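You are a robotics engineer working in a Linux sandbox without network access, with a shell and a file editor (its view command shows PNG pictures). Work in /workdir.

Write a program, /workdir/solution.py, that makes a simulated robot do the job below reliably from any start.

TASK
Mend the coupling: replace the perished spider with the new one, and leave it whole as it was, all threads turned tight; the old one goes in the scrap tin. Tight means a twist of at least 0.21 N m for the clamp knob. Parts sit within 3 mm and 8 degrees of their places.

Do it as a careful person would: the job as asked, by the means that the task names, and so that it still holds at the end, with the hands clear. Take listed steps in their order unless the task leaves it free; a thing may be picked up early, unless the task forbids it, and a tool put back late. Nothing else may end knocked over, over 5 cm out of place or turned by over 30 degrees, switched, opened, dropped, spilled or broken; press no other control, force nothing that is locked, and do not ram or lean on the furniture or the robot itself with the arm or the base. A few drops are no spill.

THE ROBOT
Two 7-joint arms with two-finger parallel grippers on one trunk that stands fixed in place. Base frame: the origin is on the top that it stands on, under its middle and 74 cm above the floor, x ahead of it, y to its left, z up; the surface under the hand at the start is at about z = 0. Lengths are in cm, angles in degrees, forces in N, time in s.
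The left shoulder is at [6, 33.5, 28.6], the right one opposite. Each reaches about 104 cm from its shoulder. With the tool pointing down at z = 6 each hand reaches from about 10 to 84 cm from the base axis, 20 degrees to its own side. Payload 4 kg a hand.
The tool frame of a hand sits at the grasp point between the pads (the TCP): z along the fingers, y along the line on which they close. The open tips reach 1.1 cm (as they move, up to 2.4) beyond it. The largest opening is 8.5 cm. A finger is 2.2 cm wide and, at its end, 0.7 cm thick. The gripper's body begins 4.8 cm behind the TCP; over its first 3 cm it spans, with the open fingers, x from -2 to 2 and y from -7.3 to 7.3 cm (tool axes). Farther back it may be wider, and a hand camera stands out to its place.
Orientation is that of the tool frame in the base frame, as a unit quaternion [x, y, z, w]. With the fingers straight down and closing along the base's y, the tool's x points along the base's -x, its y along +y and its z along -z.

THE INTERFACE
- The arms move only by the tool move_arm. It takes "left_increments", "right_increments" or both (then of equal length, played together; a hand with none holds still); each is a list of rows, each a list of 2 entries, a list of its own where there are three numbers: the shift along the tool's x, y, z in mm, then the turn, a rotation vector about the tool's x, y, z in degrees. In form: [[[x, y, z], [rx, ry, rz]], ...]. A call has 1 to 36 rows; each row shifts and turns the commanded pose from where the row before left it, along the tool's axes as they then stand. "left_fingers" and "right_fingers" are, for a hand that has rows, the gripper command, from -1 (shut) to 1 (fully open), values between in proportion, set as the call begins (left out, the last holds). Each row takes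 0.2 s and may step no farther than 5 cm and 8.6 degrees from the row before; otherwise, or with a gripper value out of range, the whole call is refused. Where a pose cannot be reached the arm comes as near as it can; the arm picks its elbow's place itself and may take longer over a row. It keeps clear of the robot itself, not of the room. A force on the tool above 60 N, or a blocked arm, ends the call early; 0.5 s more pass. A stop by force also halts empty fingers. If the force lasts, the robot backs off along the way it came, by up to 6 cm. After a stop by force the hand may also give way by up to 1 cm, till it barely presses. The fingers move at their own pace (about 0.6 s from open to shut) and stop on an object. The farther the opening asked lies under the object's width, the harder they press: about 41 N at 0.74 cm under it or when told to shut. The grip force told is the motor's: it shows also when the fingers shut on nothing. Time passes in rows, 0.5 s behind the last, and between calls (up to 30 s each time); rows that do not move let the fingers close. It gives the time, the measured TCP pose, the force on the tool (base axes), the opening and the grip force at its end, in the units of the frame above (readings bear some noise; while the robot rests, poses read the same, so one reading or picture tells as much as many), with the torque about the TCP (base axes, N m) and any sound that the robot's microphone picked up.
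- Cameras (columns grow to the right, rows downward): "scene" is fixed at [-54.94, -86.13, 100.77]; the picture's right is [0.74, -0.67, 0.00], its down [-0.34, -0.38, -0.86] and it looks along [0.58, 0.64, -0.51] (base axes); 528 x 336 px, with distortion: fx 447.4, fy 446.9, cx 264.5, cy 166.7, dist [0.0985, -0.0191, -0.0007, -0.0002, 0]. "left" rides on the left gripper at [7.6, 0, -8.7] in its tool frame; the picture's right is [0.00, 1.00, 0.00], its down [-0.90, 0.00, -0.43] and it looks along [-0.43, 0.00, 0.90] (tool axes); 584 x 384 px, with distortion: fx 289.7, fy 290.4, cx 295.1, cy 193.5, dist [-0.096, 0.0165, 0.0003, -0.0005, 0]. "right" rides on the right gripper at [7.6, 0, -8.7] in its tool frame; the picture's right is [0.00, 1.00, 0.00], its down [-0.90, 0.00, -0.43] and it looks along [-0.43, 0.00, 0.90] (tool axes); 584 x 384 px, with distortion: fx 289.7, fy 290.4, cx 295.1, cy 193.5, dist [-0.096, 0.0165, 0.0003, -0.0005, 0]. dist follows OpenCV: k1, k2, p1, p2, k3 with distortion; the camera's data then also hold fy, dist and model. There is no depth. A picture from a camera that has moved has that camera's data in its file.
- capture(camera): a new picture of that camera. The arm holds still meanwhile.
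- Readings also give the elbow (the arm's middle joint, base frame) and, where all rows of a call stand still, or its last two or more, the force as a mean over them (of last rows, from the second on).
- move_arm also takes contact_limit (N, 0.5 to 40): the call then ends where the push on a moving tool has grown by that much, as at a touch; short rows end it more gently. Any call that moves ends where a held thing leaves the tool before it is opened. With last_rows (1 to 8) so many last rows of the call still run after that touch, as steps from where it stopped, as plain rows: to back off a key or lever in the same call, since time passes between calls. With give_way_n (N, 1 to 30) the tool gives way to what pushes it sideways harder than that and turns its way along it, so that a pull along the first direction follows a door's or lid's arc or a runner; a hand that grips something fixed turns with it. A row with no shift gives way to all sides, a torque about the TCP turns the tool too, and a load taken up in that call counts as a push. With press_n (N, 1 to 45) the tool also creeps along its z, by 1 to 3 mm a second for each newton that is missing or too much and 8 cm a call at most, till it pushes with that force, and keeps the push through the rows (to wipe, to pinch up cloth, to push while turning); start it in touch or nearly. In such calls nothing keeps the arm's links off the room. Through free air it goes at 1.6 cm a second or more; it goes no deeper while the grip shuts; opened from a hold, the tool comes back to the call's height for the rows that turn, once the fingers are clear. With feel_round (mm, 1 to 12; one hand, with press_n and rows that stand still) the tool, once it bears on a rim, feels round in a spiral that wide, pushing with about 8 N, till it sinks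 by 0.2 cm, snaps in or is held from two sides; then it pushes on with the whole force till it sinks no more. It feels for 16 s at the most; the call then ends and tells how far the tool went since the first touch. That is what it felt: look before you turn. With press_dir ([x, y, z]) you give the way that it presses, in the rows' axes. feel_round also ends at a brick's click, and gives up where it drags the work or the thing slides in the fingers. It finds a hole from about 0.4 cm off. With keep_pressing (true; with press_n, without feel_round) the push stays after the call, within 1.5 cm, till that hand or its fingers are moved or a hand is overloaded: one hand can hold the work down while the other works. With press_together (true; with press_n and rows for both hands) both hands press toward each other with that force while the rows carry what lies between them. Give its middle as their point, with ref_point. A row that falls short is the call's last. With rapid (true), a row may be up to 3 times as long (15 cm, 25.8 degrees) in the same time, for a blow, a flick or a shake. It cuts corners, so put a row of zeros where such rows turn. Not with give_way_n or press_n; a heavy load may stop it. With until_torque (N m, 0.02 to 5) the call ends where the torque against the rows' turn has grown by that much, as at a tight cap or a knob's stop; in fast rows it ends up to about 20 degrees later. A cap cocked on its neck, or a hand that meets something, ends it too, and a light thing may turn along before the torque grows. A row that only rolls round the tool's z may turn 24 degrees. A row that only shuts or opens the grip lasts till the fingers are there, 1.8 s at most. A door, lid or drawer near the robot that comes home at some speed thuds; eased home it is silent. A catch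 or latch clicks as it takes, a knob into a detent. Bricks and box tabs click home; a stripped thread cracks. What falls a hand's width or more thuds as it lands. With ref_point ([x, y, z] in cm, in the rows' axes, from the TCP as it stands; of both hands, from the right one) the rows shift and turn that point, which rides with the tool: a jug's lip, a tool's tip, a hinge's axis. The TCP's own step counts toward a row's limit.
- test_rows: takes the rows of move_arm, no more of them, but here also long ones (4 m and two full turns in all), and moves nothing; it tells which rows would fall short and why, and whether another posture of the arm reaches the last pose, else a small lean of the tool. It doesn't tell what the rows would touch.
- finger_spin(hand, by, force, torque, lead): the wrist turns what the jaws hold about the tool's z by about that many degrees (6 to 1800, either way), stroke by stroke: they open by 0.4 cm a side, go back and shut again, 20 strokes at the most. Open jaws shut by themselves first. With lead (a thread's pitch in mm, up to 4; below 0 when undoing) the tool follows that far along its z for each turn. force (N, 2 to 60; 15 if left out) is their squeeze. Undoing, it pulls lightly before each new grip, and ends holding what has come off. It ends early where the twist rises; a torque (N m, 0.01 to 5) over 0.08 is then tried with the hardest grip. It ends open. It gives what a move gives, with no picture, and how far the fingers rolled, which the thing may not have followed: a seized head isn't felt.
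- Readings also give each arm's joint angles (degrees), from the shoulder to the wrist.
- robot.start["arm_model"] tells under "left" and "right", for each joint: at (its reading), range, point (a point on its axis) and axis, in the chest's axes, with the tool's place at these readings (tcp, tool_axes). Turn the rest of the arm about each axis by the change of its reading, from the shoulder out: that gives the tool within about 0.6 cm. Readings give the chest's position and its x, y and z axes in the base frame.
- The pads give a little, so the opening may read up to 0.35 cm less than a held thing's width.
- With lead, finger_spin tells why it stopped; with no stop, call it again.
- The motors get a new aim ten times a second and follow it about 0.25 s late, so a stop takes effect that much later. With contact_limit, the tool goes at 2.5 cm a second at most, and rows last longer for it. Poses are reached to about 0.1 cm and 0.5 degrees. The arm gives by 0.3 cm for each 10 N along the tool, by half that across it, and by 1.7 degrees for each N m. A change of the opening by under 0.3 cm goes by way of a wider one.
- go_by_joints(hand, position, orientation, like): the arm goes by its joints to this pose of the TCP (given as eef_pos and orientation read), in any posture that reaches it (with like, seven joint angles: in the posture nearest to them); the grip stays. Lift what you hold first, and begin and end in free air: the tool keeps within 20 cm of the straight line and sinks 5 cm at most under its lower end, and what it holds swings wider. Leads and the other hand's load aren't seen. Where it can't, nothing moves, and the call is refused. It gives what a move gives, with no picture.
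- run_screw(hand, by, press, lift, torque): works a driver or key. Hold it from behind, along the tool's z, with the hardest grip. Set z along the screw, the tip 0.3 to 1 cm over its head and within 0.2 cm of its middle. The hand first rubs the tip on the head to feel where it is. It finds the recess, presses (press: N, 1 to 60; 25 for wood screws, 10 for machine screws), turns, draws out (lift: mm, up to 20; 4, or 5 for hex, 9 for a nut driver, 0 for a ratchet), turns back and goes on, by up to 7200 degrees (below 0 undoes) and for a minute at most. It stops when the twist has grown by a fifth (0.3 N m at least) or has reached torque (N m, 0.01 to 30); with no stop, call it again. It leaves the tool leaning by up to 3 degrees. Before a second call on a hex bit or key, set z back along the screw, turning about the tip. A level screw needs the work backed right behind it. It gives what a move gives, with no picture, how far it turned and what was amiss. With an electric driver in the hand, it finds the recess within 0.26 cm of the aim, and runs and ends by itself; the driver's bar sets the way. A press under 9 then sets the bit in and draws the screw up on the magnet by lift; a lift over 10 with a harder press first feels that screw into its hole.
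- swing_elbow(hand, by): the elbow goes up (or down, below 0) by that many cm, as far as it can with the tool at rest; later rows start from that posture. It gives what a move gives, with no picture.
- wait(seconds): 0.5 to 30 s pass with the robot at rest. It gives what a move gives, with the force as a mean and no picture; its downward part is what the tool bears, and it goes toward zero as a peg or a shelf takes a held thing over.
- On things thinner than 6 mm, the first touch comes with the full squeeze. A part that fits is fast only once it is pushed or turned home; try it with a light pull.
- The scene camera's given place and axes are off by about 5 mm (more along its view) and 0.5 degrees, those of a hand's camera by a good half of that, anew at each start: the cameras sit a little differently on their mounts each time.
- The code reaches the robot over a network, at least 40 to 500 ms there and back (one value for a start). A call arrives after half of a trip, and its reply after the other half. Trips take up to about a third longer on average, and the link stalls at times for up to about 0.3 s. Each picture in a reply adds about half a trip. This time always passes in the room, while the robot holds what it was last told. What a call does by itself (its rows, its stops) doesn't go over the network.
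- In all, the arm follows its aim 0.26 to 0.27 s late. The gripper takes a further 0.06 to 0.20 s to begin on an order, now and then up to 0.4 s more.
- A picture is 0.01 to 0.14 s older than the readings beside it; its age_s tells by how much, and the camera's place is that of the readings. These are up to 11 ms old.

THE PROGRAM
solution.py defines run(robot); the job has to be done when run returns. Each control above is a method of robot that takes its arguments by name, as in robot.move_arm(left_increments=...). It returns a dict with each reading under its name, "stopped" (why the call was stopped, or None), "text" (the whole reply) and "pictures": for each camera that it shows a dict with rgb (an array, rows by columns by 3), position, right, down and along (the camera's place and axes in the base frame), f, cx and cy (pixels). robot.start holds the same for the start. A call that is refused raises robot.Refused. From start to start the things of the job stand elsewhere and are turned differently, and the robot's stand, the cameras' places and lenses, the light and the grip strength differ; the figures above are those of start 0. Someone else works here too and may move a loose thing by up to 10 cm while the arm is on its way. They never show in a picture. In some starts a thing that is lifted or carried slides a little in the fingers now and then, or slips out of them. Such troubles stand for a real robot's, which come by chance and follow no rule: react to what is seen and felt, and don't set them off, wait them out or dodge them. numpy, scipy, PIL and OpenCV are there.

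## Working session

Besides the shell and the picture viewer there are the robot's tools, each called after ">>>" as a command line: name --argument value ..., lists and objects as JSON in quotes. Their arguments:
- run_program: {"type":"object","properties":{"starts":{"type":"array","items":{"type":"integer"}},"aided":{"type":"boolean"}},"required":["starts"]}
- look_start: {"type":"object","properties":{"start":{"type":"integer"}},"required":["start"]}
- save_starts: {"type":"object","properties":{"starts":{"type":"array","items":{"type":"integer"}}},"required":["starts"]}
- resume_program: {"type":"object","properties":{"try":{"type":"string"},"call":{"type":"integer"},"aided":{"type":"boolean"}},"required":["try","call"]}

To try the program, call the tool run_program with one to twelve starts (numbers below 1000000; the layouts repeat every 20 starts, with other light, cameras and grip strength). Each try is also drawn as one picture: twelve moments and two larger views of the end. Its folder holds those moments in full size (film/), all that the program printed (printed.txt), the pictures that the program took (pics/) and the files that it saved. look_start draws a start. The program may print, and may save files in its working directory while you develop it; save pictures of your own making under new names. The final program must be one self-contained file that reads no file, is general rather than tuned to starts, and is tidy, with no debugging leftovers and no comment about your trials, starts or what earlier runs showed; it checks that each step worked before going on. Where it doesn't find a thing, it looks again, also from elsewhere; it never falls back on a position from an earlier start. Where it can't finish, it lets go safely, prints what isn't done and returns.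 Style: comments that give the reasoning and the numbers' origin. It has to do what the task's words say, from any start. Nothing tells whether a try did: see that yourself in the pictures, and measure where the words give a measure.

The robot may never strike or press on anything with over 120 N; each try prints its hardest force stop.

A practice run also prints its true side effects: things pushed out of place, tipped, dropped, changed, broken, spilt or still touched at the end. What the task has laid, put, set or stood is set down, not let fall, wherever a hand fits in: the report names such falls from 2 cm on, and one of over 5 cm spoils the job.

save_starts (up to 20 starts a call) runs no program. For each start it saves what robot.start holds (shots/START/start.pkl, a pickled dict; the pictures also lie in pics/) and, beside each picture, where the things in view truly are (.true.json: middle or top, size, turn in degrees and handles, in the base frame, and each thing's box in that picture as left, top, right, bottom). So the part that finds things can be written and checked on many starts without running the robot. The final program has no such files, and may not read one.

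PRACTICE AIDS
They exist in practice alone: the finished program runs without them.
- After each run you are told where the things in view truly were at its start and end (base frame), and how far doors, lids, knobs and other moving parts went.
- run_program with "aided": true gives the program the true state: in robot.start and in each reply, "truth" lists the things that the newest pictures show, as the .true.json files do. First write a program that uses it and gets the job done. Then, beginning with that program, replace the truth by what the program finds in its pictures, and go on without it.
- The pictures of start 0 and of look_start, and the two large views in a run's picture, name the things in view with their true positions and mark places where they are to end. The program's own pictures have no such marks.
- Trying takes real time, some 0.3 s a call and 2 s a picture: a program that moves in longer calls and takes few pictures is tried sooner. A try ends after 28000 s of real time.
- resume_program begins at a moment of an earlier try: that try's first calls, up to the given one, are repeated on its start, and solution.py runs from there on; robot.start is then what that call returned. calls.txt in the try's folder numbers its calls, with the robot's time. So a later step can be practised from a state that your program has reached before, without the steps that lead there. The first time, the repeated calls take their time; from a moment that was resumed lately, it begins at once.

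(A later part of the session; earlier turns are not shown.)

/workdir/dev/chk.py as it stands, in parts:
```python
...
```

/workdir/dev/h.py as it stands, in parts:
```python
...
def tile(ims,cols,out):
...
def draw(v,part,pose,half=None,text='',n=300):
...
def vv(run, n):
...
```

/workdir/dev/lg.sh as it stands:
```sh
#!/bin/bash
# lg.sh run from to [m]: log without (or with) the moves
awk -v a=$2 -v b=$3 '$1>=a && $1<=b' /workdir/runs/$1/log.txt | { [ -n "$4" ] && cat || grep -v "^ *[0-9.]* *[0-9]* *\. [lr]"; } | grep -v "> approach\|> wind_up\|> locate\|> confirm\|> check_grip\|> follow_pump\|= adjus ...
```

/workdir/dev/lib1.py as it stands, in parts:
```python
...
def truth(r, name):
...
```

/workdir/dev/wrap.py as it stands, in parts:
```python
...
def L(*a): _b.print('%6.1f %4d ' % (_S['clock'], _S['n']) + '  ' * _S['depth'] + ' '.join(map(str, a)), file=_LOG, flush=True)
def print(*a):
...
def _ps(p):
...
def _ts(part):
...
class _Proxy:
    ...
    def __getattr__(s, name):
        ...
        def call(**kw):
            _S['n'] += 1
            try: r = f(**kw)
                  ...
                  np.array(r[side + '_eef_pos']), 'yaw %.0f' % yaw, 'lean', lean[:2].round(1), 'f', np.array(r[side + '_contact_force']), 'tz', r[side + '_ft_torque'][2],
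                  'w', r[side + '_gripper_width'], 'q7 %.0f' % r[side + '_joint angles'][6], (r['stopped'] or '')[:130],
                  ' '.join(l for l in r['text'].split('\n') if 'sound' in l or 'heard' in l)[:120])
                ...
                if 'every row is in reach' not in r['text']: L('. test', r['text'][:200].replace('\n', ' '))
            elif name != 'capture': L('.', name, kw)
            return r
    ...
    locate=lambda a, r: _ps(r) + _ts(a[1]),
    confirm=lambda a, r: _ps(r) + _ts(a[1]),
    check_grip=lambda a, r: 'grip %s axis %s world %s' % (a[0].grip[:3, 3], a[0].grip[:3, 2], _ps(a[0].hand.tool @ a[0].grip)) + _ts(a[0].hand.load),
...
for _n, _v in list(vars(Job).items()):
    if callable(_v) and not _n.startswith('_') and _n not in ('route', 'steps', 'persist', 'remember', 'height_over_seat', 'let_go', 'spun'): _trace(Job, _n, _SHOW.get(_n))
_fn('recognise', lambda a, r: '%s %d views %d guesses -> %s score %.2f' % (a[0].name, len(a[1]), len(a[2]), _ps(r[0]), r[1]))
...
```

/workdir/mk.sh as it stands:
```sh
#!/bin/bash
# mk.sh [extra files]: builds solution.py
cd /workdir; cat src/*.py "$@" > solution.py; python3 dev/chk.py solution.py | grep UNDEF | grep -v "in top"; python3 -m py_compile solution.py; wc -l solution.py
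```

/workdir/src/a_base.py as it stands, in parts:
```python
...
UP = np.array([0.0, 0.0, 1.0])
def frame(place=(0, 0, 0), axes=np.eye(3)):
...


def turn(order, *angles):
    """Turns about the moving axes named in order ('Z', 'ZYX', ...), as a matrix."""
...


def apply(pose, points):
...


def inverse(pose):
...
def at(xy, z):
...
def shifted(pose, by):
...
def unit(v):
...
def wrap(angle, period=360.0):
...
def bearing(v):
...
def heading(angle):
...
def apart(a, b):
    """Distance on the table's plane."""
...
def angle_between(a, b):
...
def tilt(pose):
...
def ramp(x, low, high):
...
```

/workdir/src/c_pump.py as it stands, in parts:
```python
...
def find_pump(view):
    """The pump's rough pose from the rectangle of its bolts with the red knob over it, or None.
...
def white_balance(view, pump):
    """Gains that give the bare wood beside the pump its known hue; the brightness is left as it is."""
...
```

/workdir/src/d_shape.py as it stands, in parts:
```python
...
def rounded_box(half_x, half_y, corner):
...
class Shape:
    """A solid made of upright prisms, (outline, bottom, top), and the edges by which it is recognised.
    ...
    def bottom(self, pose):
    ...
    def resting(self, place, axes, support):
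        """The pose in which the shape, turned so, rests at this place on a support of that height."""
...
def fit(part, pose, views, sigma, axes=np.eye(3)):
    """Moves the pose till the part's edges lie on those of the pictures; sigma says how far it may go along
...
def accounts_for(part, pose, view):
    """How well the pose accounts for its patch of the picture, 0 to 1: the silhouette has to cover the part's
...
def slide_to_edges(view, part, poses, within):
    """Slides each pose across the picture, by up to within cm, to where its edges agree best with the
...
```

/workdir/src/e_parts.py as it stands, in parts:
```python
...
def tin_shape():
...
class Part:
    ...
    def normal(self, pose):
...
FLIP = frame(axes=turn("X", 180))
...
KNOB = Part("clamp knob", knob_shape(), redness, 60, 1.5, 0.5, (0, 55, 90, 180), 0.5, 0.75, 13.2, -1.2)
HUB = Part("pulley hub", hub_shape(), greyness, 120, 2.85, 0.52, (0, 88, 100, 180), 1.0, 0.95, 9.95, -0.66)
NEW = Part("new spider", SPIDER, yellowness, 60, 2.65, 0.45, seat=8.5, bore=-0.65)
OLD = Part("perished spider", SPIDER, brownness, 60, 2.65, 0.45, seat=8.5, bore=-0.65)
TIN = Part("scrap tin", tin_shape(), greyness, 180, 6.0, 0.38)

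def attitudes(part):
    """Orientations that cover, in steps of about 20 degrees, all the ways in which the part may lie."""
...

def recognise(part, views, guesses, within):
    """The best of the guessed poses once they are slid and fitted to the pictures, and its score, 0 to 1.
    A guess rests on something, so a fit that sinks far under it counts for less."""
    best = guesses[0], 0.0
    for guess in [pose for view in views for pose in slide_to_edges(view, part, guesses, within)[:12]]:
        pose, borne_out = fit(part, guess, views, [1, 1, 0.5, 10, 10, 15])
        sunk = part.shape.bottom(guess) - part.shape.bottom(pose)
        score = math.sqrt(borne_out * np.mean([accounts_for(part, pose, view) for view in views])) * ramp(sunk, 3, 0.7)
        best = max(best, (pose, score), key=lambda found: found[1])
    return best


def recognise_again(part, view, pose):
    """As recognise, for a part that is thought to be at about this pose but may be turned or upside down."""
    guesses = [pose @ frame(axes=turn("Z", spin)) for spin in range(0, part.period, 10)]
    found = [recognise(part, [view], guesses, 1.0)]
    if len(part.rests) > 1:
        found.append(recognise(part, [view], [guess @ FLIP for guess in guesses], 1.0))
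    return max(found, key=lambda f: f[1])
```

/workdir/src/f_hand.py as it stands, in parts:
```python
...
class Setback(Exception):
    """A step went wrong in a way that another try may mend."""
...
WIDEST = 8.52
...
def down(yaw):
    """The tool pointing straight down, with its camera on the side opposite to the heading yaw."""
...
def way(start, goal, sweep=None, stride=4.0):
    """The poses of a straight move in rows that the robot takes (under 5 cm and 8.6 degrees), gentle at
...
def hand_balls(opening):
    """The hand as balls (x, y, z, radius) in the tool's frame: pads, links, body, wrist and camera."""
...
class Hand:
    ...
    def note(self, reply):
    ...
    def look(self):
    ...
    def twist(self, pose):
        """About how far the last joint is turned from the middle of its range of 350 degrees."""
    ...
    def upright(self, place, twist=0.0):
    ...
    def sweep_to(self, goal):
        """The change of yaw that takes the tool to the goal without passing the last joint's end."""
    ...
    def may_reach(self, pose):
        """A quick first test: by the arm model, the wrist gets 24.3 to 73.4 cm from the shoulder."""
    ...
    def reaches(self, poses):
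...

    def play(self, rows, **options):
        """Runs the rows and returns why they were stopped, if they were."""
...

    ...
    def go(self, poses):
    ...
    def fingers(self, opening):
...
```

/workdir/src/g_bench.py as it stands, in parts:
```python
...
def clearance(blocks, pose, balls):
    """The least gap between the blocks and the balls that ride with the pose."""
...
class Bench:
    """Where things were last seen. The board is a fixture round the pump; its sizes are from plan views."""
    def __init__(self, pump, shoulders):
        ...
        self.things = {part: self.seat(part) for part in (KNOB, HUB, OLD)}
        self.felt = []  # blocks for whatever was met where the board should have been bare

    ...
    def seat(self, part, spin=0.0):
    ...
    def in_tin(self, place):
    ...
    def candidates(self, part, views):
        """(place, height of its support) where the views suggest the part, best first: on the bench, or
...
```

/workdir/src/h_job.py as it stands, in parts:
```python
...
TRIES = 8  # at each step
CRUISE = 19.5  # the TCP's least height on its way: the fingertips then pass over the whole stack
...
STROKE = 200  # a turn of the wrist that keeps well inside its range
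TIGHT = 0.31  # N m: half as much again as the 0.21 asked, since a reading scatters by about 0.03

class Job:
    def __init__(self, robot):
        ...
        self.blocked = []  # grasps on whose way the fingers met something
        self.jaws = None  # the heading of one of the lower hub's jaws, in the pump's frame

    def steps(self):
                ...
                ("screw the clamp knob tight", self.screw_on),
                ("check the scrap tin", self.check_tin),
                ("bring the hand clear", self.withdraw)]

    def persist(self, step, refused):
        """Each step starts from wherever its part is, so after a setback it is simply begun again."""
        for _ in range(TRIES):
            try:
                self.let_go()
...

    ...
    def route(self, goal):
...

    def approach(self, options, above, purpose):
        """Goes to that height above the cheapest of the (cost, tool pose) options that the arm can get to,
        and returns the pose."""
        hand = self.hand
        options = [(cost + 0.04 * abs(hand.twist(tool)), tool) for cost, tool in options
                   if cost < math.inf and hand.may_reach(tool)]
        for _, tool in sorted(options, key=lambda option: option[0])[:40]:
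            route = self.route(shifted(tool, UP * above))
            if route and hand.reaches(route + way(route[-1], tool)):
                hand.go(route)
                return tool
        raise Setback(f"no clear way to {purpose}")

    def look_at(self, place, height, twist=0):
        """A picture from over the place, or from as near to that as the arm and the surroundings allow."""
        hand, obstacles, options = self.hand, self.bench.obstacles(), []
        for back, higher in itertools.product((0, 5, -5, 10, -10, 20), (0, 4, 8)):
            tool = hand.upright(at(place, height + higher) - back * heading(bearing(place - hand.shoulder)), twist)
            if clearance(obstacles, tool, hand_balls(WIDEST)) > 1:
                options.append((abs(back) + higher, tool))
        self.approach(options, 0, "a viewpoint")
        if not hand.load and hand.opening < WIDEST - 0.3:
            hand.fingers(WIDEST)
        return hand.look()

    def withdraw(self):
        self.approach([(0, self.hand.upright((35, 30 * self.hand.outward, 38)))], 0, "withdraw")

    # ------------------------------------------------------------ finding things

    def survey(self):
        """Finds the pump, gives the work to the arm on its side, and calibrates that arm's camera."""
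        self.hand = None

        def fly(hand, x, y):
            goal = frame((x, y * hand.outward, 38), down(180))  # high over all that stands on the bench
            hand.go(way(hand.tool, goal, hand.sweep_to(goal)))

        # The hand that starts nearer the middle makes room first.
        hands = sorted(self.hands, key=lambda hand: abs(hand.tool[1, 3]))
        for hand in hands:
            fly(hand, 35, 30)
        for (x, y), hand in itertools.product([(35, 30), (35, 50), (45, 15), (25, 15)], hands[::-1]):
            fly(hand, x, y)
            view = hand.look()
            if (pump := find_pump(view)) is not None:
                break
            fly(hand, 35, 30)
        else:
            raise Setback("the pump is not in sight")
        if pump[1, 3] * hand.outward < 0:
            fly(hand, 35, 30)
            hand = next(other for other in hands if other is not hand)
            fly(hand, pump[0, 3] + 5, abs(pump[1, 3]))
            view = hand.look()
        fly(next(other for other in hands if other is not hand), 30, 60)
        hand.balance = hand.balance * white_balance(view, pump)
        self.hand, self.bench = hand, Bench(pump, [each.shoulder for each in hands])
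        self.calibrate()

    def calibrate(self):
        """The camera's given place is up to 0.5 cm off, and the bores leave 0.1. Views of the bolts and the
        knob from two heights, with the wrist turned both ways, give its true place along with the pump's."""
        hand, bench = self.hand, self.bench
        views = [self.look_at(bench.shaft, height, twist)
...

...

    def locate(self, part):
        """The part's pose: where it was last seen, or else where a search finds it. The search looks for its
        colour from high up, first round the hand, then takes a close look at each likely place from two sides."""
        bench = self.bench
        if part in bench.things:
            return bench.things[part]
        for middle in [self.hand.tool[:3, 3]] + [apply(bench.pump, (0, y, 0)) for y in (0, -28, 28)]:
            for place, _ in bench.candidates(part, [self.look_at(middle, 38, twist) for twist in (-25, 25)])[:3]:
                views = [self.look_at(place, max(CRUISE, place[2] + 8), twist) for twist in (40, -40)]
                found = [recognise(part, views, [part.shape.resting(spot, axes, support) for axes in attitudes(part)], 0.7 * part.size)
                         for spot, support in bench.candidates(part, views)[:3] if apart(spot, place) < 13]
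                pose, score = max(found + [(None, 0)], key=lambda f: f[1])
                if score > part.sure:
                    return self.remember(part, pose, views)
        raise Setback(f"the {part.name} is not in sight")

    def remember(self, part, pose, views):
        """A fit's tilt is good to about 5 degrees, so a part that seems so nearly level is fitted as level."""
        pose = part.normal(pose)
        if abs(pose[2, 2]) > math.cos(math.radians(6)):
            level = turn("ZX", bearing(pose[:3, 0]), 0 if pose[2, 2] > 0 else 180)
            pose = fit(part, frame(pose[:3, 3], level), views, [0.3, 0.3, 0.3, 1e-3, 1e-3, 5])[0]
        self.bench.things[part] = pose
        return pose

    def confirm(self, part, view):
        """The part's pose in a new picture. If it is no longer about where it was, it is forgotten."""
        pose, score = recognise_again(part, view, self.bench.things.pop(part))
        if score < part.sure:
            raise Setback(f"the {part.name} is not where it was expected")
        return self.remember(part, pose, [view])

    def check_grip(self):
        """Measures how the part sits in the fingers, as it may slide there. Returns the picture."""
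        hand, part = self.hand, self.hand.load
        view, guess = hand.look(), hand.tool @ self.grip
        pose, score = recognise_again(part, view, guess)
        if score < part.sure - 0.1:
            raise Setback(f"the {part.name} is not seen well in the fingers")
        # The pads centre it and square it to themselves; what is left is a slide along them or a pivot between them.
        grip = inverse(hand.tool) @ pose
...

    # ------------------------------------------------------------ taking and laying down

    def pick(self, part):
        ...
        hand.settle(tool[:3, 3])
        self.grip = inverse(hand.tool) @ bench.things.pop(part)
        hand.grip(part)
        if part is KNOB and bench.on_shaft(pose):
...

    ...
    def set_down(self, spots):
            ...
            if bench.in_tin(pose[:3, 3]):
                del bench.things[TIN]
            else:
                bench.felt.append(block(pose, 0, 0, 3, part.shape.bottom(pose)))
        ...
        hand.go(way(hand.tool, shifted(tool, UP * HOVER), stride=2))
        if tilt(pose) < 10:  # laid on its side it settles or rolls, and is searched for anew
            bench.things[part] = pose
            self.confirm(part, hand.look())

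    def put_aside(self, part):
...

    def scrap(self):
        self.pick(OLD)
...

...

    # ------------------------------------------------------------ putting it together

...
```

View /workdir/tmp/a.png

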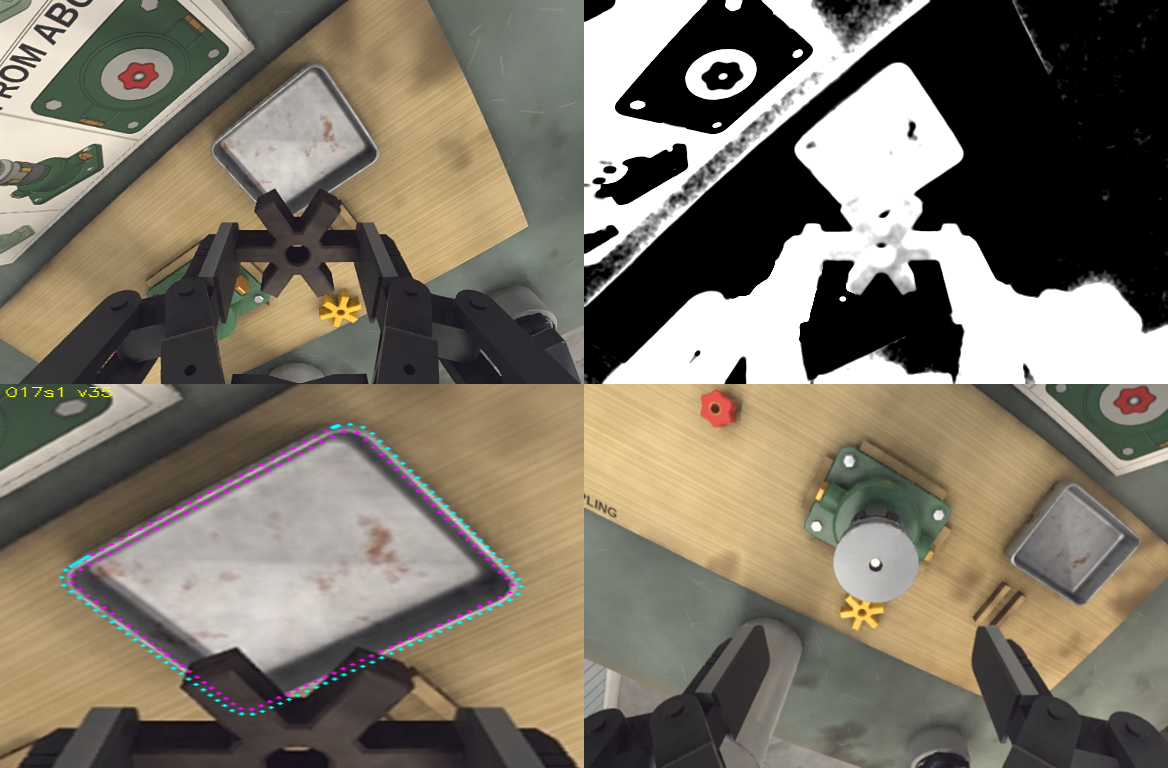

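```bash
cd /workdir; cat > dev/ed.py <<'E'
def sub(f, a, b):
    s = open(f).read()
    assert s.count(a) == 1, (f, s.count(a), a[:60])
    open(f, 'w').write(s.replace(a, b))
def between(f, start, end, new):
    s = open(f).read()
    assert s.count(start) == 1, (f, s.count(start), start)
    i = s.index(start); j = s.index(end, i + 1) if end else len(s)
    open(f, 'w').write(s[:i] + new + s[j:])
A, B, C, D, E, F, G, H = ['src/' + n + '.py' for n in 'a_base b_view c_pump d_shape e_parts f_hand g_bench h_job'.split()]
W = 'dev/wrap.py'
E
python3 - <<'X'
exec(open('dev/ed.py').read())
between(E, 'def tin_shape', '@dataclass', '''def tin_shape():
    outer, inner = rounded_box(5.0, 6.0, 0.8), rounded_box(4.7, 5.7, 0.5)
    wall = np.concatenate([outer, outer[:1], inner[:1], inner[::-1]])
    return Shape([(outer, -1.4, -1.0), (wall, -1.0, 1.4)], [(rounded_box(4.65, 5.65, 0.5), -1.0, 1)], spacing=0.4)


''')
X
OMP_NUM_THREADS=1 python3 - <<'E'
exec(open('dev/h.py').read())
import re
ims=[]
for run in sorted(glob.glob('runs/017*')):
    log=open(run+'/log.txt').read().split('\n'); n=0
    for l in log:
        m=re.search(r'\* view (\d+)',l)
        if m: n=int(m.group(1))
        m=re.search(r'recognise scrap tin 1 views.*score (\S+)',l)
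        if m:
            v=vv(run[5:],n); t=v.truth['scrap tin']; p=frame(t['centre'],turn('Z',t['yaw']+90))
            f=fit(TIN,p,[v],[1,1,.5,10,10,15]); a=accounts_for(TIN,f[0],v); r=recognise_again(TIN,v,p)
            print(run,n,'old',m.group(1),'new %.2f (%.2f %.2f)'%(math.sqrt(f[1]*a),f[1],a),f[0][:3,3]-p[:3,3],'slid %.2f'%r[1],r[0][:3,3]-p[:3,3])
            if len(ims)<8: ims.append(draw(v,TIN,f[0],half=9))
tile(ims,4,'tmp/a.png')
E
```

```text
runs/017_start1 35 old 0.37 new 0.57 (0.62 0.52) [-0.041 -0.071  0.032] slid 0.56 [ 0.019 -0.15  -0.421]
runs/017_start1 43 old 0.53 new 0.57 (0.61 0.52) [-0.037 -0.042  0.017] slid 0.57 [ 0.102 -0.072 -0.059]
runs/017_start1 45 old 0.52 new 0.58 (0.76 0.44) [-0.046 -0.038  0.041] slid 0.55 [ 0.093 -0.05  -0.064]
runs/017_start1 61 old 0.55 new 0.58 (0.75 0.44) [-0.038 -0.074  0.031] slid 0.55 [ 0.123 -0.085 -0.064]
runs/017_start13 70 old 0.56 new 0.58 (0.64 0.52) [-0.011 -0.009  0.069] slid 0.61 [ 0.287 -0.149 -0.067]
runs/017_start13 72 old 0.56 new 0.57 (0.74 0.44) [ 0.019 -0.049  0.106] slid 0.56 [ 0.115 -0.125 -0.283]
runs/017_start13 89 old 0.55 new 0.57 (0.74 0.44) [ 0.017 -0.041  0.097] slid 0.56 [ 0.108 -0.117 -0.294]
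runs/017_start15 39 old 0.55 new 0.61 (0.68 0.54) [-0.02  -0.056  0.029] slid 0.47 [ 0.423 -0.001 -0.182]
runs/017_start15 41 old 0.53 new 0.58 (0.75 0.45) [-0.005 -0.069  0.066] slid 0.57 [ 0.073 -0.027 -0.218]
runs/017_start15 57 old 0.53 new 0.57 (0.70 0.47) [ 0.014 -0.047  0.112] slid 0.59 [ 0.041  0.153 -0.376]
runs/017_start18 35 old 0.58 new 0.61 (0.61 0.60) [ 0.066 -0.077 -0.039] slid 0.62 [ 0.026 -0.111 -0.149]
runs/017_start18 37 old 0.55 new 0.55 (0.63 0.49) [ 0.09  -0.049 -0.065] slid 0.57 [ 0.086 -0.126 -0.089]
runs/017_start18 53 old 0.55 new 0.58 (0.75 0.45) [-0.008 -0.056  0.073] slid 0.57 [ 0.124 -0.054 -0.073]
runs/017_start4 25 old 0.54 new 0.59 (0.67 0.53) [-0.024 -0.114 -0.108] slid 0.61 [ 0.085 -0.069 -0.344]
runs/017_start4 27 old 0.50 new 0.55 (0.71 0.42) [-0.064 -0.14  -0.125] slid 0.56 [ 0.035 -0.095 -0.402]
runs/017_start4 43 old 0.58 new 0.56 (0.66 0.48) [ 0.065 -0.091 -0.429] slid 0.57 [ 0.05  -0.046 -0.494]
runs/017_start7 29 old 0.52 new 0.59 (0.65 0.52) [ 0.004 -0.069  0.094] slid 0.56 [ 0.027  0.205 -0.652]
runs/017_start7 31 old 0.51 new 0.57 (0.73 0.45) [-0.111 -0.086 -0.079] slid 0.57 [-0.112 -0.086 -0.071]
runs/017_start7 54 old 0.51 new 0.58 (0.66 0.52) [-0.056  0.007 -0.399] slid 0.58 [-0.118 -0.098 -0.097]
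```

View /workdir/tmp/a.png

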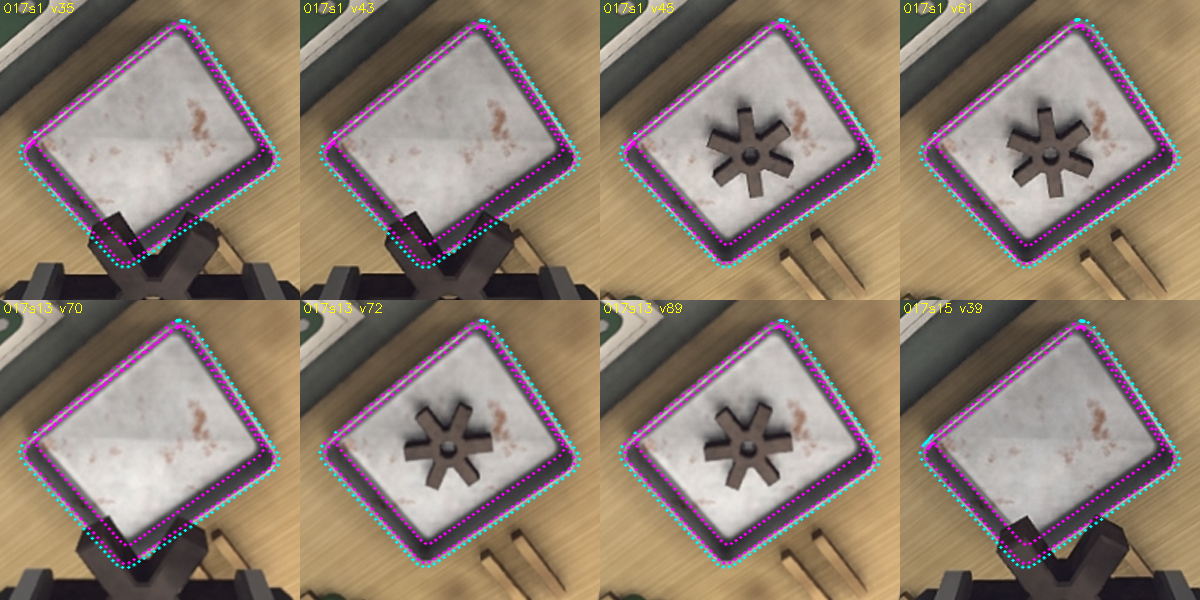

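```bash
cd /workdir; python3 - <<'X'
exec(open('dev/ed.py').read())
sub(E, 'rounded_box(4.65, 5.65, 0.5), -1.0, 1)', 'rounded_box(4.5, 5.5, 0.5), -1.0, 1)')
between(E, 'def recognise(', None, '''def recognise(part, views, guesses, within):
    """The best of the guessed poses once they are slid and fitted to the pictures, and its score, 0 to 1.
    A guess rests on something, so a fit that sinks far under it counts for less."""
    best = guesses[0], 0.0
    sigma = [1, 1, 0.02, 0.01, 0.01, 15] if part is TIN else [1, 1, 0.5, 10, 10, 15]  # the tin only ever stands flat
    for guess in guesses[:1] + [pose for view in views for pose in slide_to_edges(view, part, guesses, within)[:12]]:
        pose, borne_out = fit(part, guess, views, sigma)
        sunk = part.shape.bottom(guess) - part.shape.bottom(pose)
        score = math.sqrt(borne_out * np.mean([accounts_for(part, pose, view) for view in views])) * ramp(sunk, 3, 0.7)
        best = max(best, (pose, score), key=lambda found: found[1])
    return best


def recognise_near(part, views, pose):
    """As recognise, for a part that is thought to be at about this pose but may be turned or upside down."""
    guesses = [pose @ frame(axes=turn("Z", spin)) for spin in range(0, part.period, 10)]
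    found = [recognise(part, views, guesses, 1.0)]
    if len(part.rests) > 1:
        found.append(recognise(part, views, [guess @ FLIP for guess in guesses], 1.0))
    return max(found, key=lambda f: f[1])
''')
sub(E, 'greyness, 180, 6.0, 0.38)', 'greyness, 180, 6.0, 0.42)')
sub(E, 'greyness, 120, 2.85, 0.52,', 'greyness, 120, 2.85, 0.56,')

sub(F, '''    def play(self''', '''    def raise_elbow(self):
        """Turns of the wrist take the elbow round with them, towards the trunk or the room; this undoes that."""
        self.note(self.robot.swing_elbow(hand=self.side, by=30))

    def play(self''')

sub(G, '''        self.felt = []''', '''        self.astray = set()  # things that were not found again there; the place is shunned till they are found
        self.felt = []''')

between(H, '    def approach(', '    # ------------------------------------------------------------ finding', '''    def approach(self, options, above, purpose):
        """Goes to that height above the cheapest of the (cost, tool pose) options that the arm can get to,
        and returns the pose."""
        hand, raised = self.hand, False
        options = [(cost + 0.04 * abs(hand.twist(tool)), tool) for cost, tool in options
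                   if cost < math.inf and hand.may_reach(tool)]
        for _, tool in sorted(options, key=lambda option: option[0])[:60]:
            while route := self.route(shifted(tool, UP * above)):
                if hand.reaches(route + way(route[-1], tool)):
                    hand.go(route)
                    return tool
                if raised:
                    break
                hand.raise_elbow()
                raised = True
        raise Setback(f"no clear way to {purpose}")

    def look_at(self, place, height, twist=0):
        """A picture from over the place, or from as near to that as the arm and the surroundings allow.
        After a setback the wrist is turned a little further each time, so that no view is tried twice."""
        hand, obstacles, options = self.hand, self.bench.obstacles(), []
        twist += wrap(23 * self.setbacks, 60)
        for back, higher, more in itertools.product((0, 5, -5, 10, -10, 20), (0, 4, 8), (0, -25, 25)):
            tool = hand.upright(at(place, height + higher) - back * heading(bearing(place - hand.shoulder)), twist + more)
            if clearance(obstacles, tool, hand_balls(WIDEST)) > 1:
                options.append((abs(back) + higher + 0.3 * abs(more), tool))
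        self.approach(options, 0, "a viewpoint")
        if not hand.load and hand.opening < WIDEST - 0.3:
            hand.fingers(WIDEST)
        return hand.look()

    def withdraw(self):
        self.look_at(self.bench.shaft, 36)

''')
between(H, '    def survey(', '    def calibrate(', '''    def survey(self):
        """Finds the pump, gives the work to the arm on its side, and calibrates that arm's camera."""
        self.hand = None

        def fly(hand, x, out, twist=0.0):
            """To a place that far out on the hand's own side, high over all that stands on the bench."""
            goal = hand.upright((x, out * hand.outward, 38), twist)
            hand.go(way(hand.tool, goal, hand.sweep_to(goal)))

        def park(hand, out):
            fly(hand, 35, out, hand.twist(hand.tool))  # with the wrist left as it is, the elbow does not swing out

        # The hand that starts farther out has shown that there is room on its side, so it looks first.
        hands = sorted(self.hands, key=lambda hand: -abs(hand.tool[1, 3]))
        park(hands[1], 18)
        for (x, out), hand in itertools.product([(35, 30), (45, 15), (25, 20)], hands):
            fly(hand, x, out)
            view = hand.look()
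            if (pump := find_pump(view)) is not None:
                break
            park(hand, 25)
        else:
            raise Setback("the pump is not in sight")
        idle = min(hands, key=lambda each: each.outward * pump[1, 3])
        park(idle, 50 - abs(pump[1, 3]))  # 14 cm past the board's end: out of the way, yet still over the bench
        if hand is idle:
            hand = next(each for each in hands if each is not idle)
            fly(hand, pump[0, 3] + 5, abs(pump[1, 3]))
            view = hand.look()
        hand.balance = hand.balance * white_balance(view, pump)
        self.hand, self.bench = hand, Bench(pump, [each.shoulder for each in hands])
        self.calibrate()

''')
between(H, '    def locate(', '    # ------------------------------------------------------------ taking and', '''    def locate(self, part):
        """The part's pose: where it was last seen, or else where a search finds it. The search looks for its
        colour from high up, first round the hand, then takes a close look at each likely place."""
        bench = self.bench
        if part in bench.things and part not in bench.astray:
            return bench.things[part]
        for middle in [self.hand.tool[:3, 3]] + [apply(bench.pump, (0, y, 0)) for y in (0, -25, 25)]:
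            for place, _ in bench.candidates(part, [self.look_at(middle, 38, twist) for twist in (-25, 25)])[:3]:
                if self.inspect(part, place):
                    return bench.things[part]
        raise Setback(f"the {part.name} is not in sight")

    def inspect(self, part, place):
        """Looks for the part near the place from two sides, in whatever way it may lie; True if it is there."""
        bench = self.bench
        views = [self.look_at(place, max(CRUISE, place[2] + 8), twist) for twist in (40, -40)]
        found = [recognise(part, views, [part.shape.resting(spot, axes, support) for axes in attitudes(part)], 0.7 * part.size)
                 for spot, support in bench.candidates(part, views)[:3] if apart(spot, place) < 13]
        if part is not TIN and apart(place, bench.shaft) < 4:  # it may have dropped back on the shaft, at any height
            found += [recognise_near(part, views, shifted(bench.seat(part), UP * rise)) for rise in (-1.3, 0, 1.3, 2.6)]
        return bool(found) and self.remember(part, views, *max(found, key=lambda f: f[1]))

    def remember(self, part, views, pose, score):
        """Notes the pose if its score is enough. A fit's tilt is good to about 5 degrees, so a part that
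        seems so nearly level is fitted again as level."""
        if score < part.sure:
            self.bench.astray.add(part)
            return False
        pose = part.normal(pose)
        if abs(pose[2, 2]) > math.cos(math.radians(6)) and part is not TIN:
            level = turn("ZX", bearing(pose[:3, 0]), 0 if pose[2, 2] > 0 else 180)
            pose = fit(part, frame(pose[:3, 3], level), views, [0.3, 0.3, 0.3, 1e-3, 1e-3, 5])[0]
        self.bench.things[part] = pose
        self.bench.astray.discard(part)
        return True

    def still_there(self, part, view):
        """Whether a new picture shows the part about where it was; its pose is brought up to date."""
        return self.remember(part, [view], *recognise_near(part, [view], self.bench.things[part]))

    def confirm(self, part, view):
        if not self.still_there(part, view):
            raise Setback(f"the {part.name} is not where it was expected")
        return self.bench.things[part]

    def check_grip(self):
        """Measures how the part sits in the fingers, as it may slide there. Returns the picture."""
        hand, part = self.hand, self.hand.load
        view = hand.look()
        pose, score = recognise_near(part, [view], hand.tool @ self.grip)
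        if score < part.sure - 0.1:
            raise Setback(f"the {part.name} is not seen well in the fingers")
        # The pads centre it and square it to themselves; what is left is a slide along them or a pivot between
        # them. A seeming pivot of less than a fit's own scatter, which is larger for a small part, is not believed.
        grip = inverse(hand.tool) @ pose
        pivoted = angle_between(grip[:3, 2], self.grip[:3, 2]) > (6 if part is KNOB else 2)
        axis = unit((grip if pivoted else self.grip)[:3, 2] * (1, 0, 1))
        first = unit(grip[:3, 0] - axis * (grip[:3, 0] @ axis))
        grip = frame(grip[:3, 3] * (1, 0, 1), np.transpose([first, np.cross(axis, first), axis]))
        pose = fit(part, hand.tool @ grip, [view], [0.3, 0.02, 0.3, 0.1, 0.4, 5], hand.tool[:3, :3])[0]
        self.grip = inverse(hand.tool) @ pose
        return view

''')
sub(H, '''        self.grip = inverse(hand.tool) @ bench.things.pop(part)
''', '''        self.grip = inverse(hand.tool) @ bench.things.pop(part)
''')
sub(H, '''                del bench.things[TIN]
''', '''                bench.astray.add(TIN)
''')
sub(H, '''        if tilt(pose) < 10:  # laid on its side it settles or rolls, and is searched for anew
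            bench.things[part] = pose
            self.confirm(part, hand.look())
''', '''        bench.things[part] = pose
        if tilt(pose) > 10 or not self.still_there(part, hand.look()):  # laid on its side, it settles or rolls
            bench.astray.add(part)
            self.inspect(part, pose[:3, 3])
''')
between(H, '    def scrap(', '    # ------------------------------------------------------------ putting', '''    def see_tin(self):
        """The tin's place, from a new look: it is loose, so it may have been moved."""
        self.still_there(TIN, self.look_at(self.locate(TIN)[:3, 3], CRUISE))
        return self.locate(TIN)[:3, 3]

    def scrapped(self):
        self.see_tin()
        self.locate(OLD)
        self.still_there(OLD, self.hand.look())
        return self.bench.in_tin(self.locate(OLD)[:3, 3])

    def scrap(self):
        self.pick(OLD)
        self.set_down([(0, self.see_tin())])
        if not self.scrapped():
            raise Setback("the perished spider lies beside the tin")

''')
sub(H, '''("check the scrap tin", self.check_tin)''', '''("check the scrap tin", lambda: self.scrapped() or self.scrap())''')
sub(H, '''        for _ in range(TRIES):
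''', '''        for self.setbacks in range(TRIES):
''')
sub(H, '''        self.jaws = None  #''', '''        self.setbacks = 0  # at the present step
        self.jaws = None  #''')
sub(H, 'TIGHT = 0.31  # N m: half as much again as the 0.21 asked, since a reading scatters by about 0.03', 'TIGHT = 0.36  # N m: well over the 0.21 asked, since a reading scatters by about 0.04; the pads slip at about 0.65')
sub(W, """'q7 %.0f' % r[side + '_joint angles'][6],""", """'q7 %.0f' % r[side + '_joint angles'][6], 'el', np.round(r[side + '_elbow']).astype(int),""")
sub(W, """            elif name != 'capture': L('.', name, kw)""", """            elif name != 'capture': L('.', name, kw, r.get(kw.get('hand', '') + '_elbow'), r['stopped'], r['text'][-150:].replace('\\n', ' '))""")
sub(W, """    confirm=lambda a, r: _ps(r) + _ts(a[1]),""", """    still_there=lambda a, r: '%s ' % r + _ps(a[0].bench.things[a[1]]) + _ts(a[1]),
    inspect=lambda a, r: '%s ' % r + _ps(a[0].bench.things.get(a[1])) + _ts(a[1]),""")
sub(W, "'let_go', 'spun')", "'let_go', 'spun', 'confirm')")
sub('dev/lg.sh', '> confirm', '> still_there')
X
grep -n "recognise_again" src/*.py; ./mk.sh dev/wrap.py
```

```text
1505 solution.py
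```

>>> run_program --starts '[8,14,13,2,12,17]' --aided true

```text
start 8: the program ran to its end; ended at 559 s after 304 calls; force stops 0; side effects: none; picture: runs/018_start8/film.png
truly, at the start (base frame, cm): new spider middle [28.5, -38.2, 2.1], turned 76.0 degrees; pulley hub middle [34.5, -26.0, 11.3], turned -90.0 degrees; clamp knob middle [34.5, -26.0, 14.6], turned -90.0 degrees; perished spider middle [34.5, -26.0, 9.9], turned -90.0 degrees; cpl scrap top [38.5, -51.1, 1.8], turned 19.0 degrees; scrap tin middle [38.5, -51.1, 2.8], turned 19.0 degrees; oil pump middle [34.5, -26.0, 7.8], turned -90.0 degrees; coupling leaflet middle [61.9, -29.5, 13.3], turned -91.0 degrees; lid middle [67.5, -63.0, 17.3], turned -90.0 degrees; coupling board middle [34.5, -26.0, 1.3], turned -90.0 degrees
truly, at the end (base frame, cm): new spider middle [34.4, -26.1, 9.9], turned 150.0 degrees; pulley hub middle [34.4, -26.1, 11.3], turned -91.0 degrees; clamp knob middle [34.4, -26.0, 14.6], turned -140.0 degrees; perished spider middle [38.5, -51.2, 2.5], turned -165.0 degrees; cpl scrap top [38.5, -51.1, 1.8], turned 19.0 degrees; oil pump middle [34.4, -26.0, 7.8], turned -90.0 degrees; coupling board middle [34.5, -26.0, 1.3], turned -90.0 degrees; flask cup middle [66.5, 32.0, 23.2], turned -90.0 degrees; coupling leaflet middle [61.9, -29.5, 13.3], turned -91.0 degrees; vacuum flask middle [66.5, 32.0, 12.7], turned -90.0 degrees; scrap tin middle [38.5, -51.1, 2.8], turned 19.0 degrees; enamel mug middle [62.5, 21.0, 4.0], turned -140.0 degrees
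[543] The knob is tightened to 0.46 N m.
[559] The coupling is mended.
[559] calls 304 views 47 cpu 60

start 14: the program ran to its end; ended at 630 s after 345 calls; force stops 0; side effects: none; picture: runs/018_start14/film.png
truly, at the start (base frame, cm): new spider middle [21.1, -33.2, 2.1], turned 103.0 degrees; pulley hub middle [29.5, -21.0, 11.3], turned -90.0 degrees; clamp knob middle [29.5, -21.0, 14.6], turned -90.0 degrees; perished spider middle [29.5, -21.0, 9.9], turned -90.0 degrees; cpl scrap top [35.3, -43.9, 1.8], turned 50.0 degrees; lid middle [62.5, -58.0, 17.3], turned -90.0 degrees; spray can middle [62.5, -58.0, 8.9], turned -90.0 degrees; scrap tin middle [35.3, -43.9, 2.8], turned 50.0 degrees; ear defenders middle [56.5, -74.0, 4.1], turned -110.0 degrees; coupling leaflet middle [56.8, -19.9, 13.3], turned -90.0 degrees
truly, at the end (base frame, cm): new spider middle [29.5, -21.0, 9.9], turned -151.0 degrees; pulley hub middle [29.4, -21.1, 11.3], turned -92.0 degrees; clamp knob middle [29.5, -21.0, 14.6], turned -48.0 degrees; perished spider middle [35.3, -43.8, 2.5], turned -134.0 degrees; cpl scrap top [35.3, -43.9, 1.8], turned 50.0 degrees; flask cup middle [61.5, 37.0, 23.2], turned -90.0 degrees; oil pump middle [29.5, -21.0, 7.8], turned -90.0 degrees; coupling board middle [29.5, -21.0, 1.3], turned -90.0 degrees; vacuum flask middle [61.5, 37.0, 12.7], turned -90.0 degrees; coupling leaflet middle [56.8, -19.9, 13.3], turned -90.0 degrees; scrap tin middle [35.3, -43.9, 2.8], turned 50.0 degrees; enamel mug middle [57.5, 26.0, 4.0], turned -140.0 degrees
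[346] Trying again: the new spider is not where it was expected.
[616] The knob is tightened to 0.40 N m.
[629] The coupling is mended.
[629] calls 345 views 54 cpu 63

start 13: the program ran to its end; ended at 551 s after 273 calls; force stops 0; side effects: none; picture: runs/018_start13/film.png
truly, at the start (base frame, cm): new spider middle [18.9, 25.0, 2.1], turned 99.0 degrees; pulley hub middle [29.5, 29.0, 11.3], turned -90.0 degrees; clamp knob middle [29.5, 29.0, 14.6], turned -90.0 degrees; perished spider middle [29.5, 29.0, 9.9], turned -90.0 degrees; cpl scrap top [38.0, 9.0, 1.8], turned -90.0 degrees; lid middle [62.5, -8.0, 17.3], turned -90.0 degrees; scrap tin middle [38.0, 9.0, 2.8], turned -90.0 degrees; spray can middle [62.5, -8.0, 8.9], turned -90.0 degrees; oil pump middle [29.5, 29.0, 7.8], turned -90.0 degrees; ear defenders middle [56.5, -24.0, 4.1], turned -110.0 degrees; coupling board middle [29.5, 29.0, 1.3], turned -90.0 degrees; coupling leaflet middle [57.2, 29.2, 13.3], turned -91.0 degrees
truly, at the end (base frame, cm): new spider middle [18.9, 25.0, 2.1], turned 99.0 degrees; pulley hub middle [27.5, 56.9, 3.5], turned -35.0 degrees; clamp knob middle [31.5, 47.0, 2.6], turned -113.0 degrees; perished spider middle [41.0, 16.9, 3.5], turned 24.0 degrees; cpl scrap top [38.0, 8.9, 1.8], turned -90.0 degrees; oil pump middle [29.5, 29.0, 7.8], turned -90.0 degrees; coupling board middle [29.5, 29.0, 1.3], turned -90.0 degrees; lid middle [62.5, -8.0, 17.3], turned -90.0 degrees; coupling leaflet middle [57.2, 29.2, 13.3], turned -91.0 degrees; ear defenders middle [56.5, -24.0, 4.1], turned -110.0 degrees; scrap tin middle [38.0, 8.9, 2.8], turned -90.0 degrees; spray can middle [62.5, -8.0, 8.9], turned -90.0 degrees
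[96] Trying again: no clear way to a viewpoint.
[409] Trying again: the perished spider has left the fingers.
[461] Trying again: the fingers did not close on the perished spider.
[514] Trying again: the fingers did not close on the perished spider.
[536] Trying again: no clear way to take the perished spider.
[536] Trying again: no clear way to take the perished spider.
[536] Trying again: no clear way to take the perished spider.
[536] Trying again: no clear way to take the perished spider.
[536] Trying again: no clear way to take the perished spider.
[550] Not done: put the perished spider in the scrap tin; fit the new spider; fit the pulley hub; screw the clamp knob tight; check the scrap tin; bring the hand clear.
[550] calls 273 views 44 cpu 66

start 2: the program ran to its end; ended at 582 s after 301 calls; force stops 0; side effects: none; picture: runs/018_start2/film.png
truly, at the start (base frame, cm): new spider middle [24.7, 0.6, 2.1], turned 122.0 degrees; pulley hub middle [34.5, 24.0, 11.3], turned -90.0 degrees; clamp knob middle [34.5, 24.0, 14.6], turned -90.0 degrees; perished spider middle [34.5, 24.0, 9.9], turned -90.0 degrees; cpl scrap top [41.9, 2.9, 1.8], turned 47.0 degrees; scrap tin middle [41.9, 2.9, 2.8], turned 47.0 degrees; lid middle [67.5, -13.0, 17.3], turned -90.0 degrees; oil pump middle [34.5, 24.0, 7.8], turned -90.0 degrees; spray can middle [67.5, -13.0, 8.9], turned -90.0 degrees; coupling board middle [34.5, 24.0, 1.3], turned -90.0 degrees; coupling leaflet middle [62.5, 24.8, 13.3], turned -88.0 degrees; ear defenders middle [61.5, -29.0, 4.1], turned -110.0 degrees
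truly, at the end (base frame, cm): new spider middle [34.5, 23.9, 9.9], turned 150.0 degrees; pulley hub middle [34.4, 24.0, 11.3], turned -90.0 degrees; clamp knob middle [34.4, 24.0, 14.6], turned -48.0 degrees; perished spider middle [42.0, 2.9, 2.5], turned -75.0 degrees; cpl scrap top [41.9, 2.9, 1.8], turned 47.0 degrees; oil pump middle [34.4, 24.0, 7.8], turned -90.0 degrees; coupling board middle [34.5, 24.0, 1.3], turned -90.0 degrees; coupling leaflet middle [62.5, 24.8, 13.3], turned -88.0 degrees; scrap tin middle [41.9, 2.9, 2.8], turned 47.0 degrees; lid middle [67.5, -13.0, 17.3], turned -90.0 degrees; ear defenders middle [61.5, -29.0, 4.1], turned -110.0 degrees
[567] The knob is tightened to 0.36 N m.
[582] The coupling is mended.
[582] calls 301 views 46 cpu 58

start 12: the program ran to its end; ended at 682 s after 345 calls; force stops 0; side effects: none; picture: runs/018_start12/film.png
truly, at the start (base frame, cm): new spider middle [26.5, 17.5, 2.1], turned -63.0 degrees; pulley hub middle [29.5, 29.0, 11.3], turned -90.0 degrees; clamp knob middle [29.5, 29.0, 14.6], turned -90.0 degrees; perished spider middle [29.5, 29.0, 9.9], turned -90.0 degrees; cpl scrap top [38.0, 9.0, 1.8], turned -90.0 degrees; lid middle [62.5, -8.0, 17.3], turned -90.0 degrees; scrap tin middle [38.0, 9.0, 2.8], turned -90.0 degrees; oil pump middle [29.5, 29.0, 7.8], turned -90.0 degrees; spray can middle [62.5, -8.0, 8.9], turned -90.0 degrees; coupling leaflet middle [57.2, 25.2, 13.3], turned -93.0 degrees; coupling board middle [29.5, 29.0, 1.3], turned -90.0 degrees; ear defenders middle [56.5, -24.0, 4.1], turned -110.0 degrees
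truly, at the end (base frame, cm): new spider middle [29.5, 29.0, 9.9], turned 29.0 degrees; pulley hub middle [29.5, 29.0, 11.3], turned -90.0 degrees; clamp knob middle [29.5, 29.0, 14.6], turned -49.0 degrees; perished spider middle [37.9, 8.9, 2.5], turned -90.0 degrees; cpl scrap top [38.0, 9.0, 1.8], turned -90.0 degrees; oil pump middle [29.5, 29.0, 7.8], turned -90.0 degrees; coupling board middle [29.5, 29.0, 1.3], turned -90.0 degrees; lid middle [62.5, -8.0, 17.3], turned -90.0 degrees; ear defenders middle [56.5, -24.0, 4.1], turned -110.0 degrees; coupling leaflet middle [57.2, 25.2, 13.3], turned -93.0 degrees; scrap tin middle [38.0, 9.0, 2.8], turned -90.0 degrees; spray can middle [62.5, -8.0, 8.9], turned -90.0 degrees
[386] Trying again: the pulley hub has left the fingers.
[442] Trying again: the pulley hub has left the fingers.
[668] The knob is tightened to 0.49 N m.
[682] The coupling is mended.
[682] calls 345 views 59 cpu 99

start 17: the program ran to its end; ended at 577 s after 307 calls; force stops 0; side effects: none; picture: runs/018_start17/film.png
truly, at the start (base frame, cm): new spider middle [22.8, 15.4, 2.1], turned 162.0 degrees; pulley hub middle [29.5, 29.0, 11.3], turned -90.0 degrees; clamp knob middle [29.5, 29.0, 14.6], turned -90.0 degrees; perished spider middle [29.5, 29.0, 9.9], turned -90.0 degrees; cpl scrap top [38.0, 9.0, 1.8], turned -90.0 degrees; scrap tin middle [38.0, 9.0, 2.8], turned -90.0 degrees; lid middle [62.5, -8.0, 17.3], turned -90.0 degrees; coupling leaflet middle [57.6, 27.7, 13.3], turned -89.0 degrees; oil pump middle [29.5, 29.0, 7.8], turned -90.0 degrees; spray can middle [62.5, -8.0, 8.9], turned -90.0 degrees; coupling board middle [29.5, 29.0, 1.3], turned -90.0 degrees; ear defenders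 middle [56.5, -24.0, 4.1], turned -110.0 degrees
truly, at the end (base frame, cm): new spider middle [29.5, 29.0, 9.9], turned 150.0 degrees; pulley hub middle [29.4, 29.0, 11.3], turned -90.0 degrees; clamp knob middle [29.5, 29.0, 14.6], turned -48.0 degrees; perished spider middle [38.0, 8.9, 2.5], turned -91.0 degrees; cpl scrap top [38.0, 9.0, 1.8], turned -90.0 degrees; oil pump middle [29.5, 29.0, 7.8], turned -90.0 degrees; coupling board middle [29.5, 29.0, 1.3], turned -90.0 degrees; lid middle [62.5, -8.0, 17.3], turned -90.0 degrees; ear defenders middle [56.5, -24.0, 4.1], turned -110.0 degrees; coupling leaflet middle [57.6, 27.7, 13.3], turned -89.0 degrees; scrap tin middle [38.0, 9.0, 2.8], turned -90.0 degrees; spray can middle [62.5, -8.0, 8.9], turned -90.0 degrees
[564] The knob is tightened to 0.40 N m.
[577] The coupling is mended.
[577] calls 307 views 51 cpu 64
```

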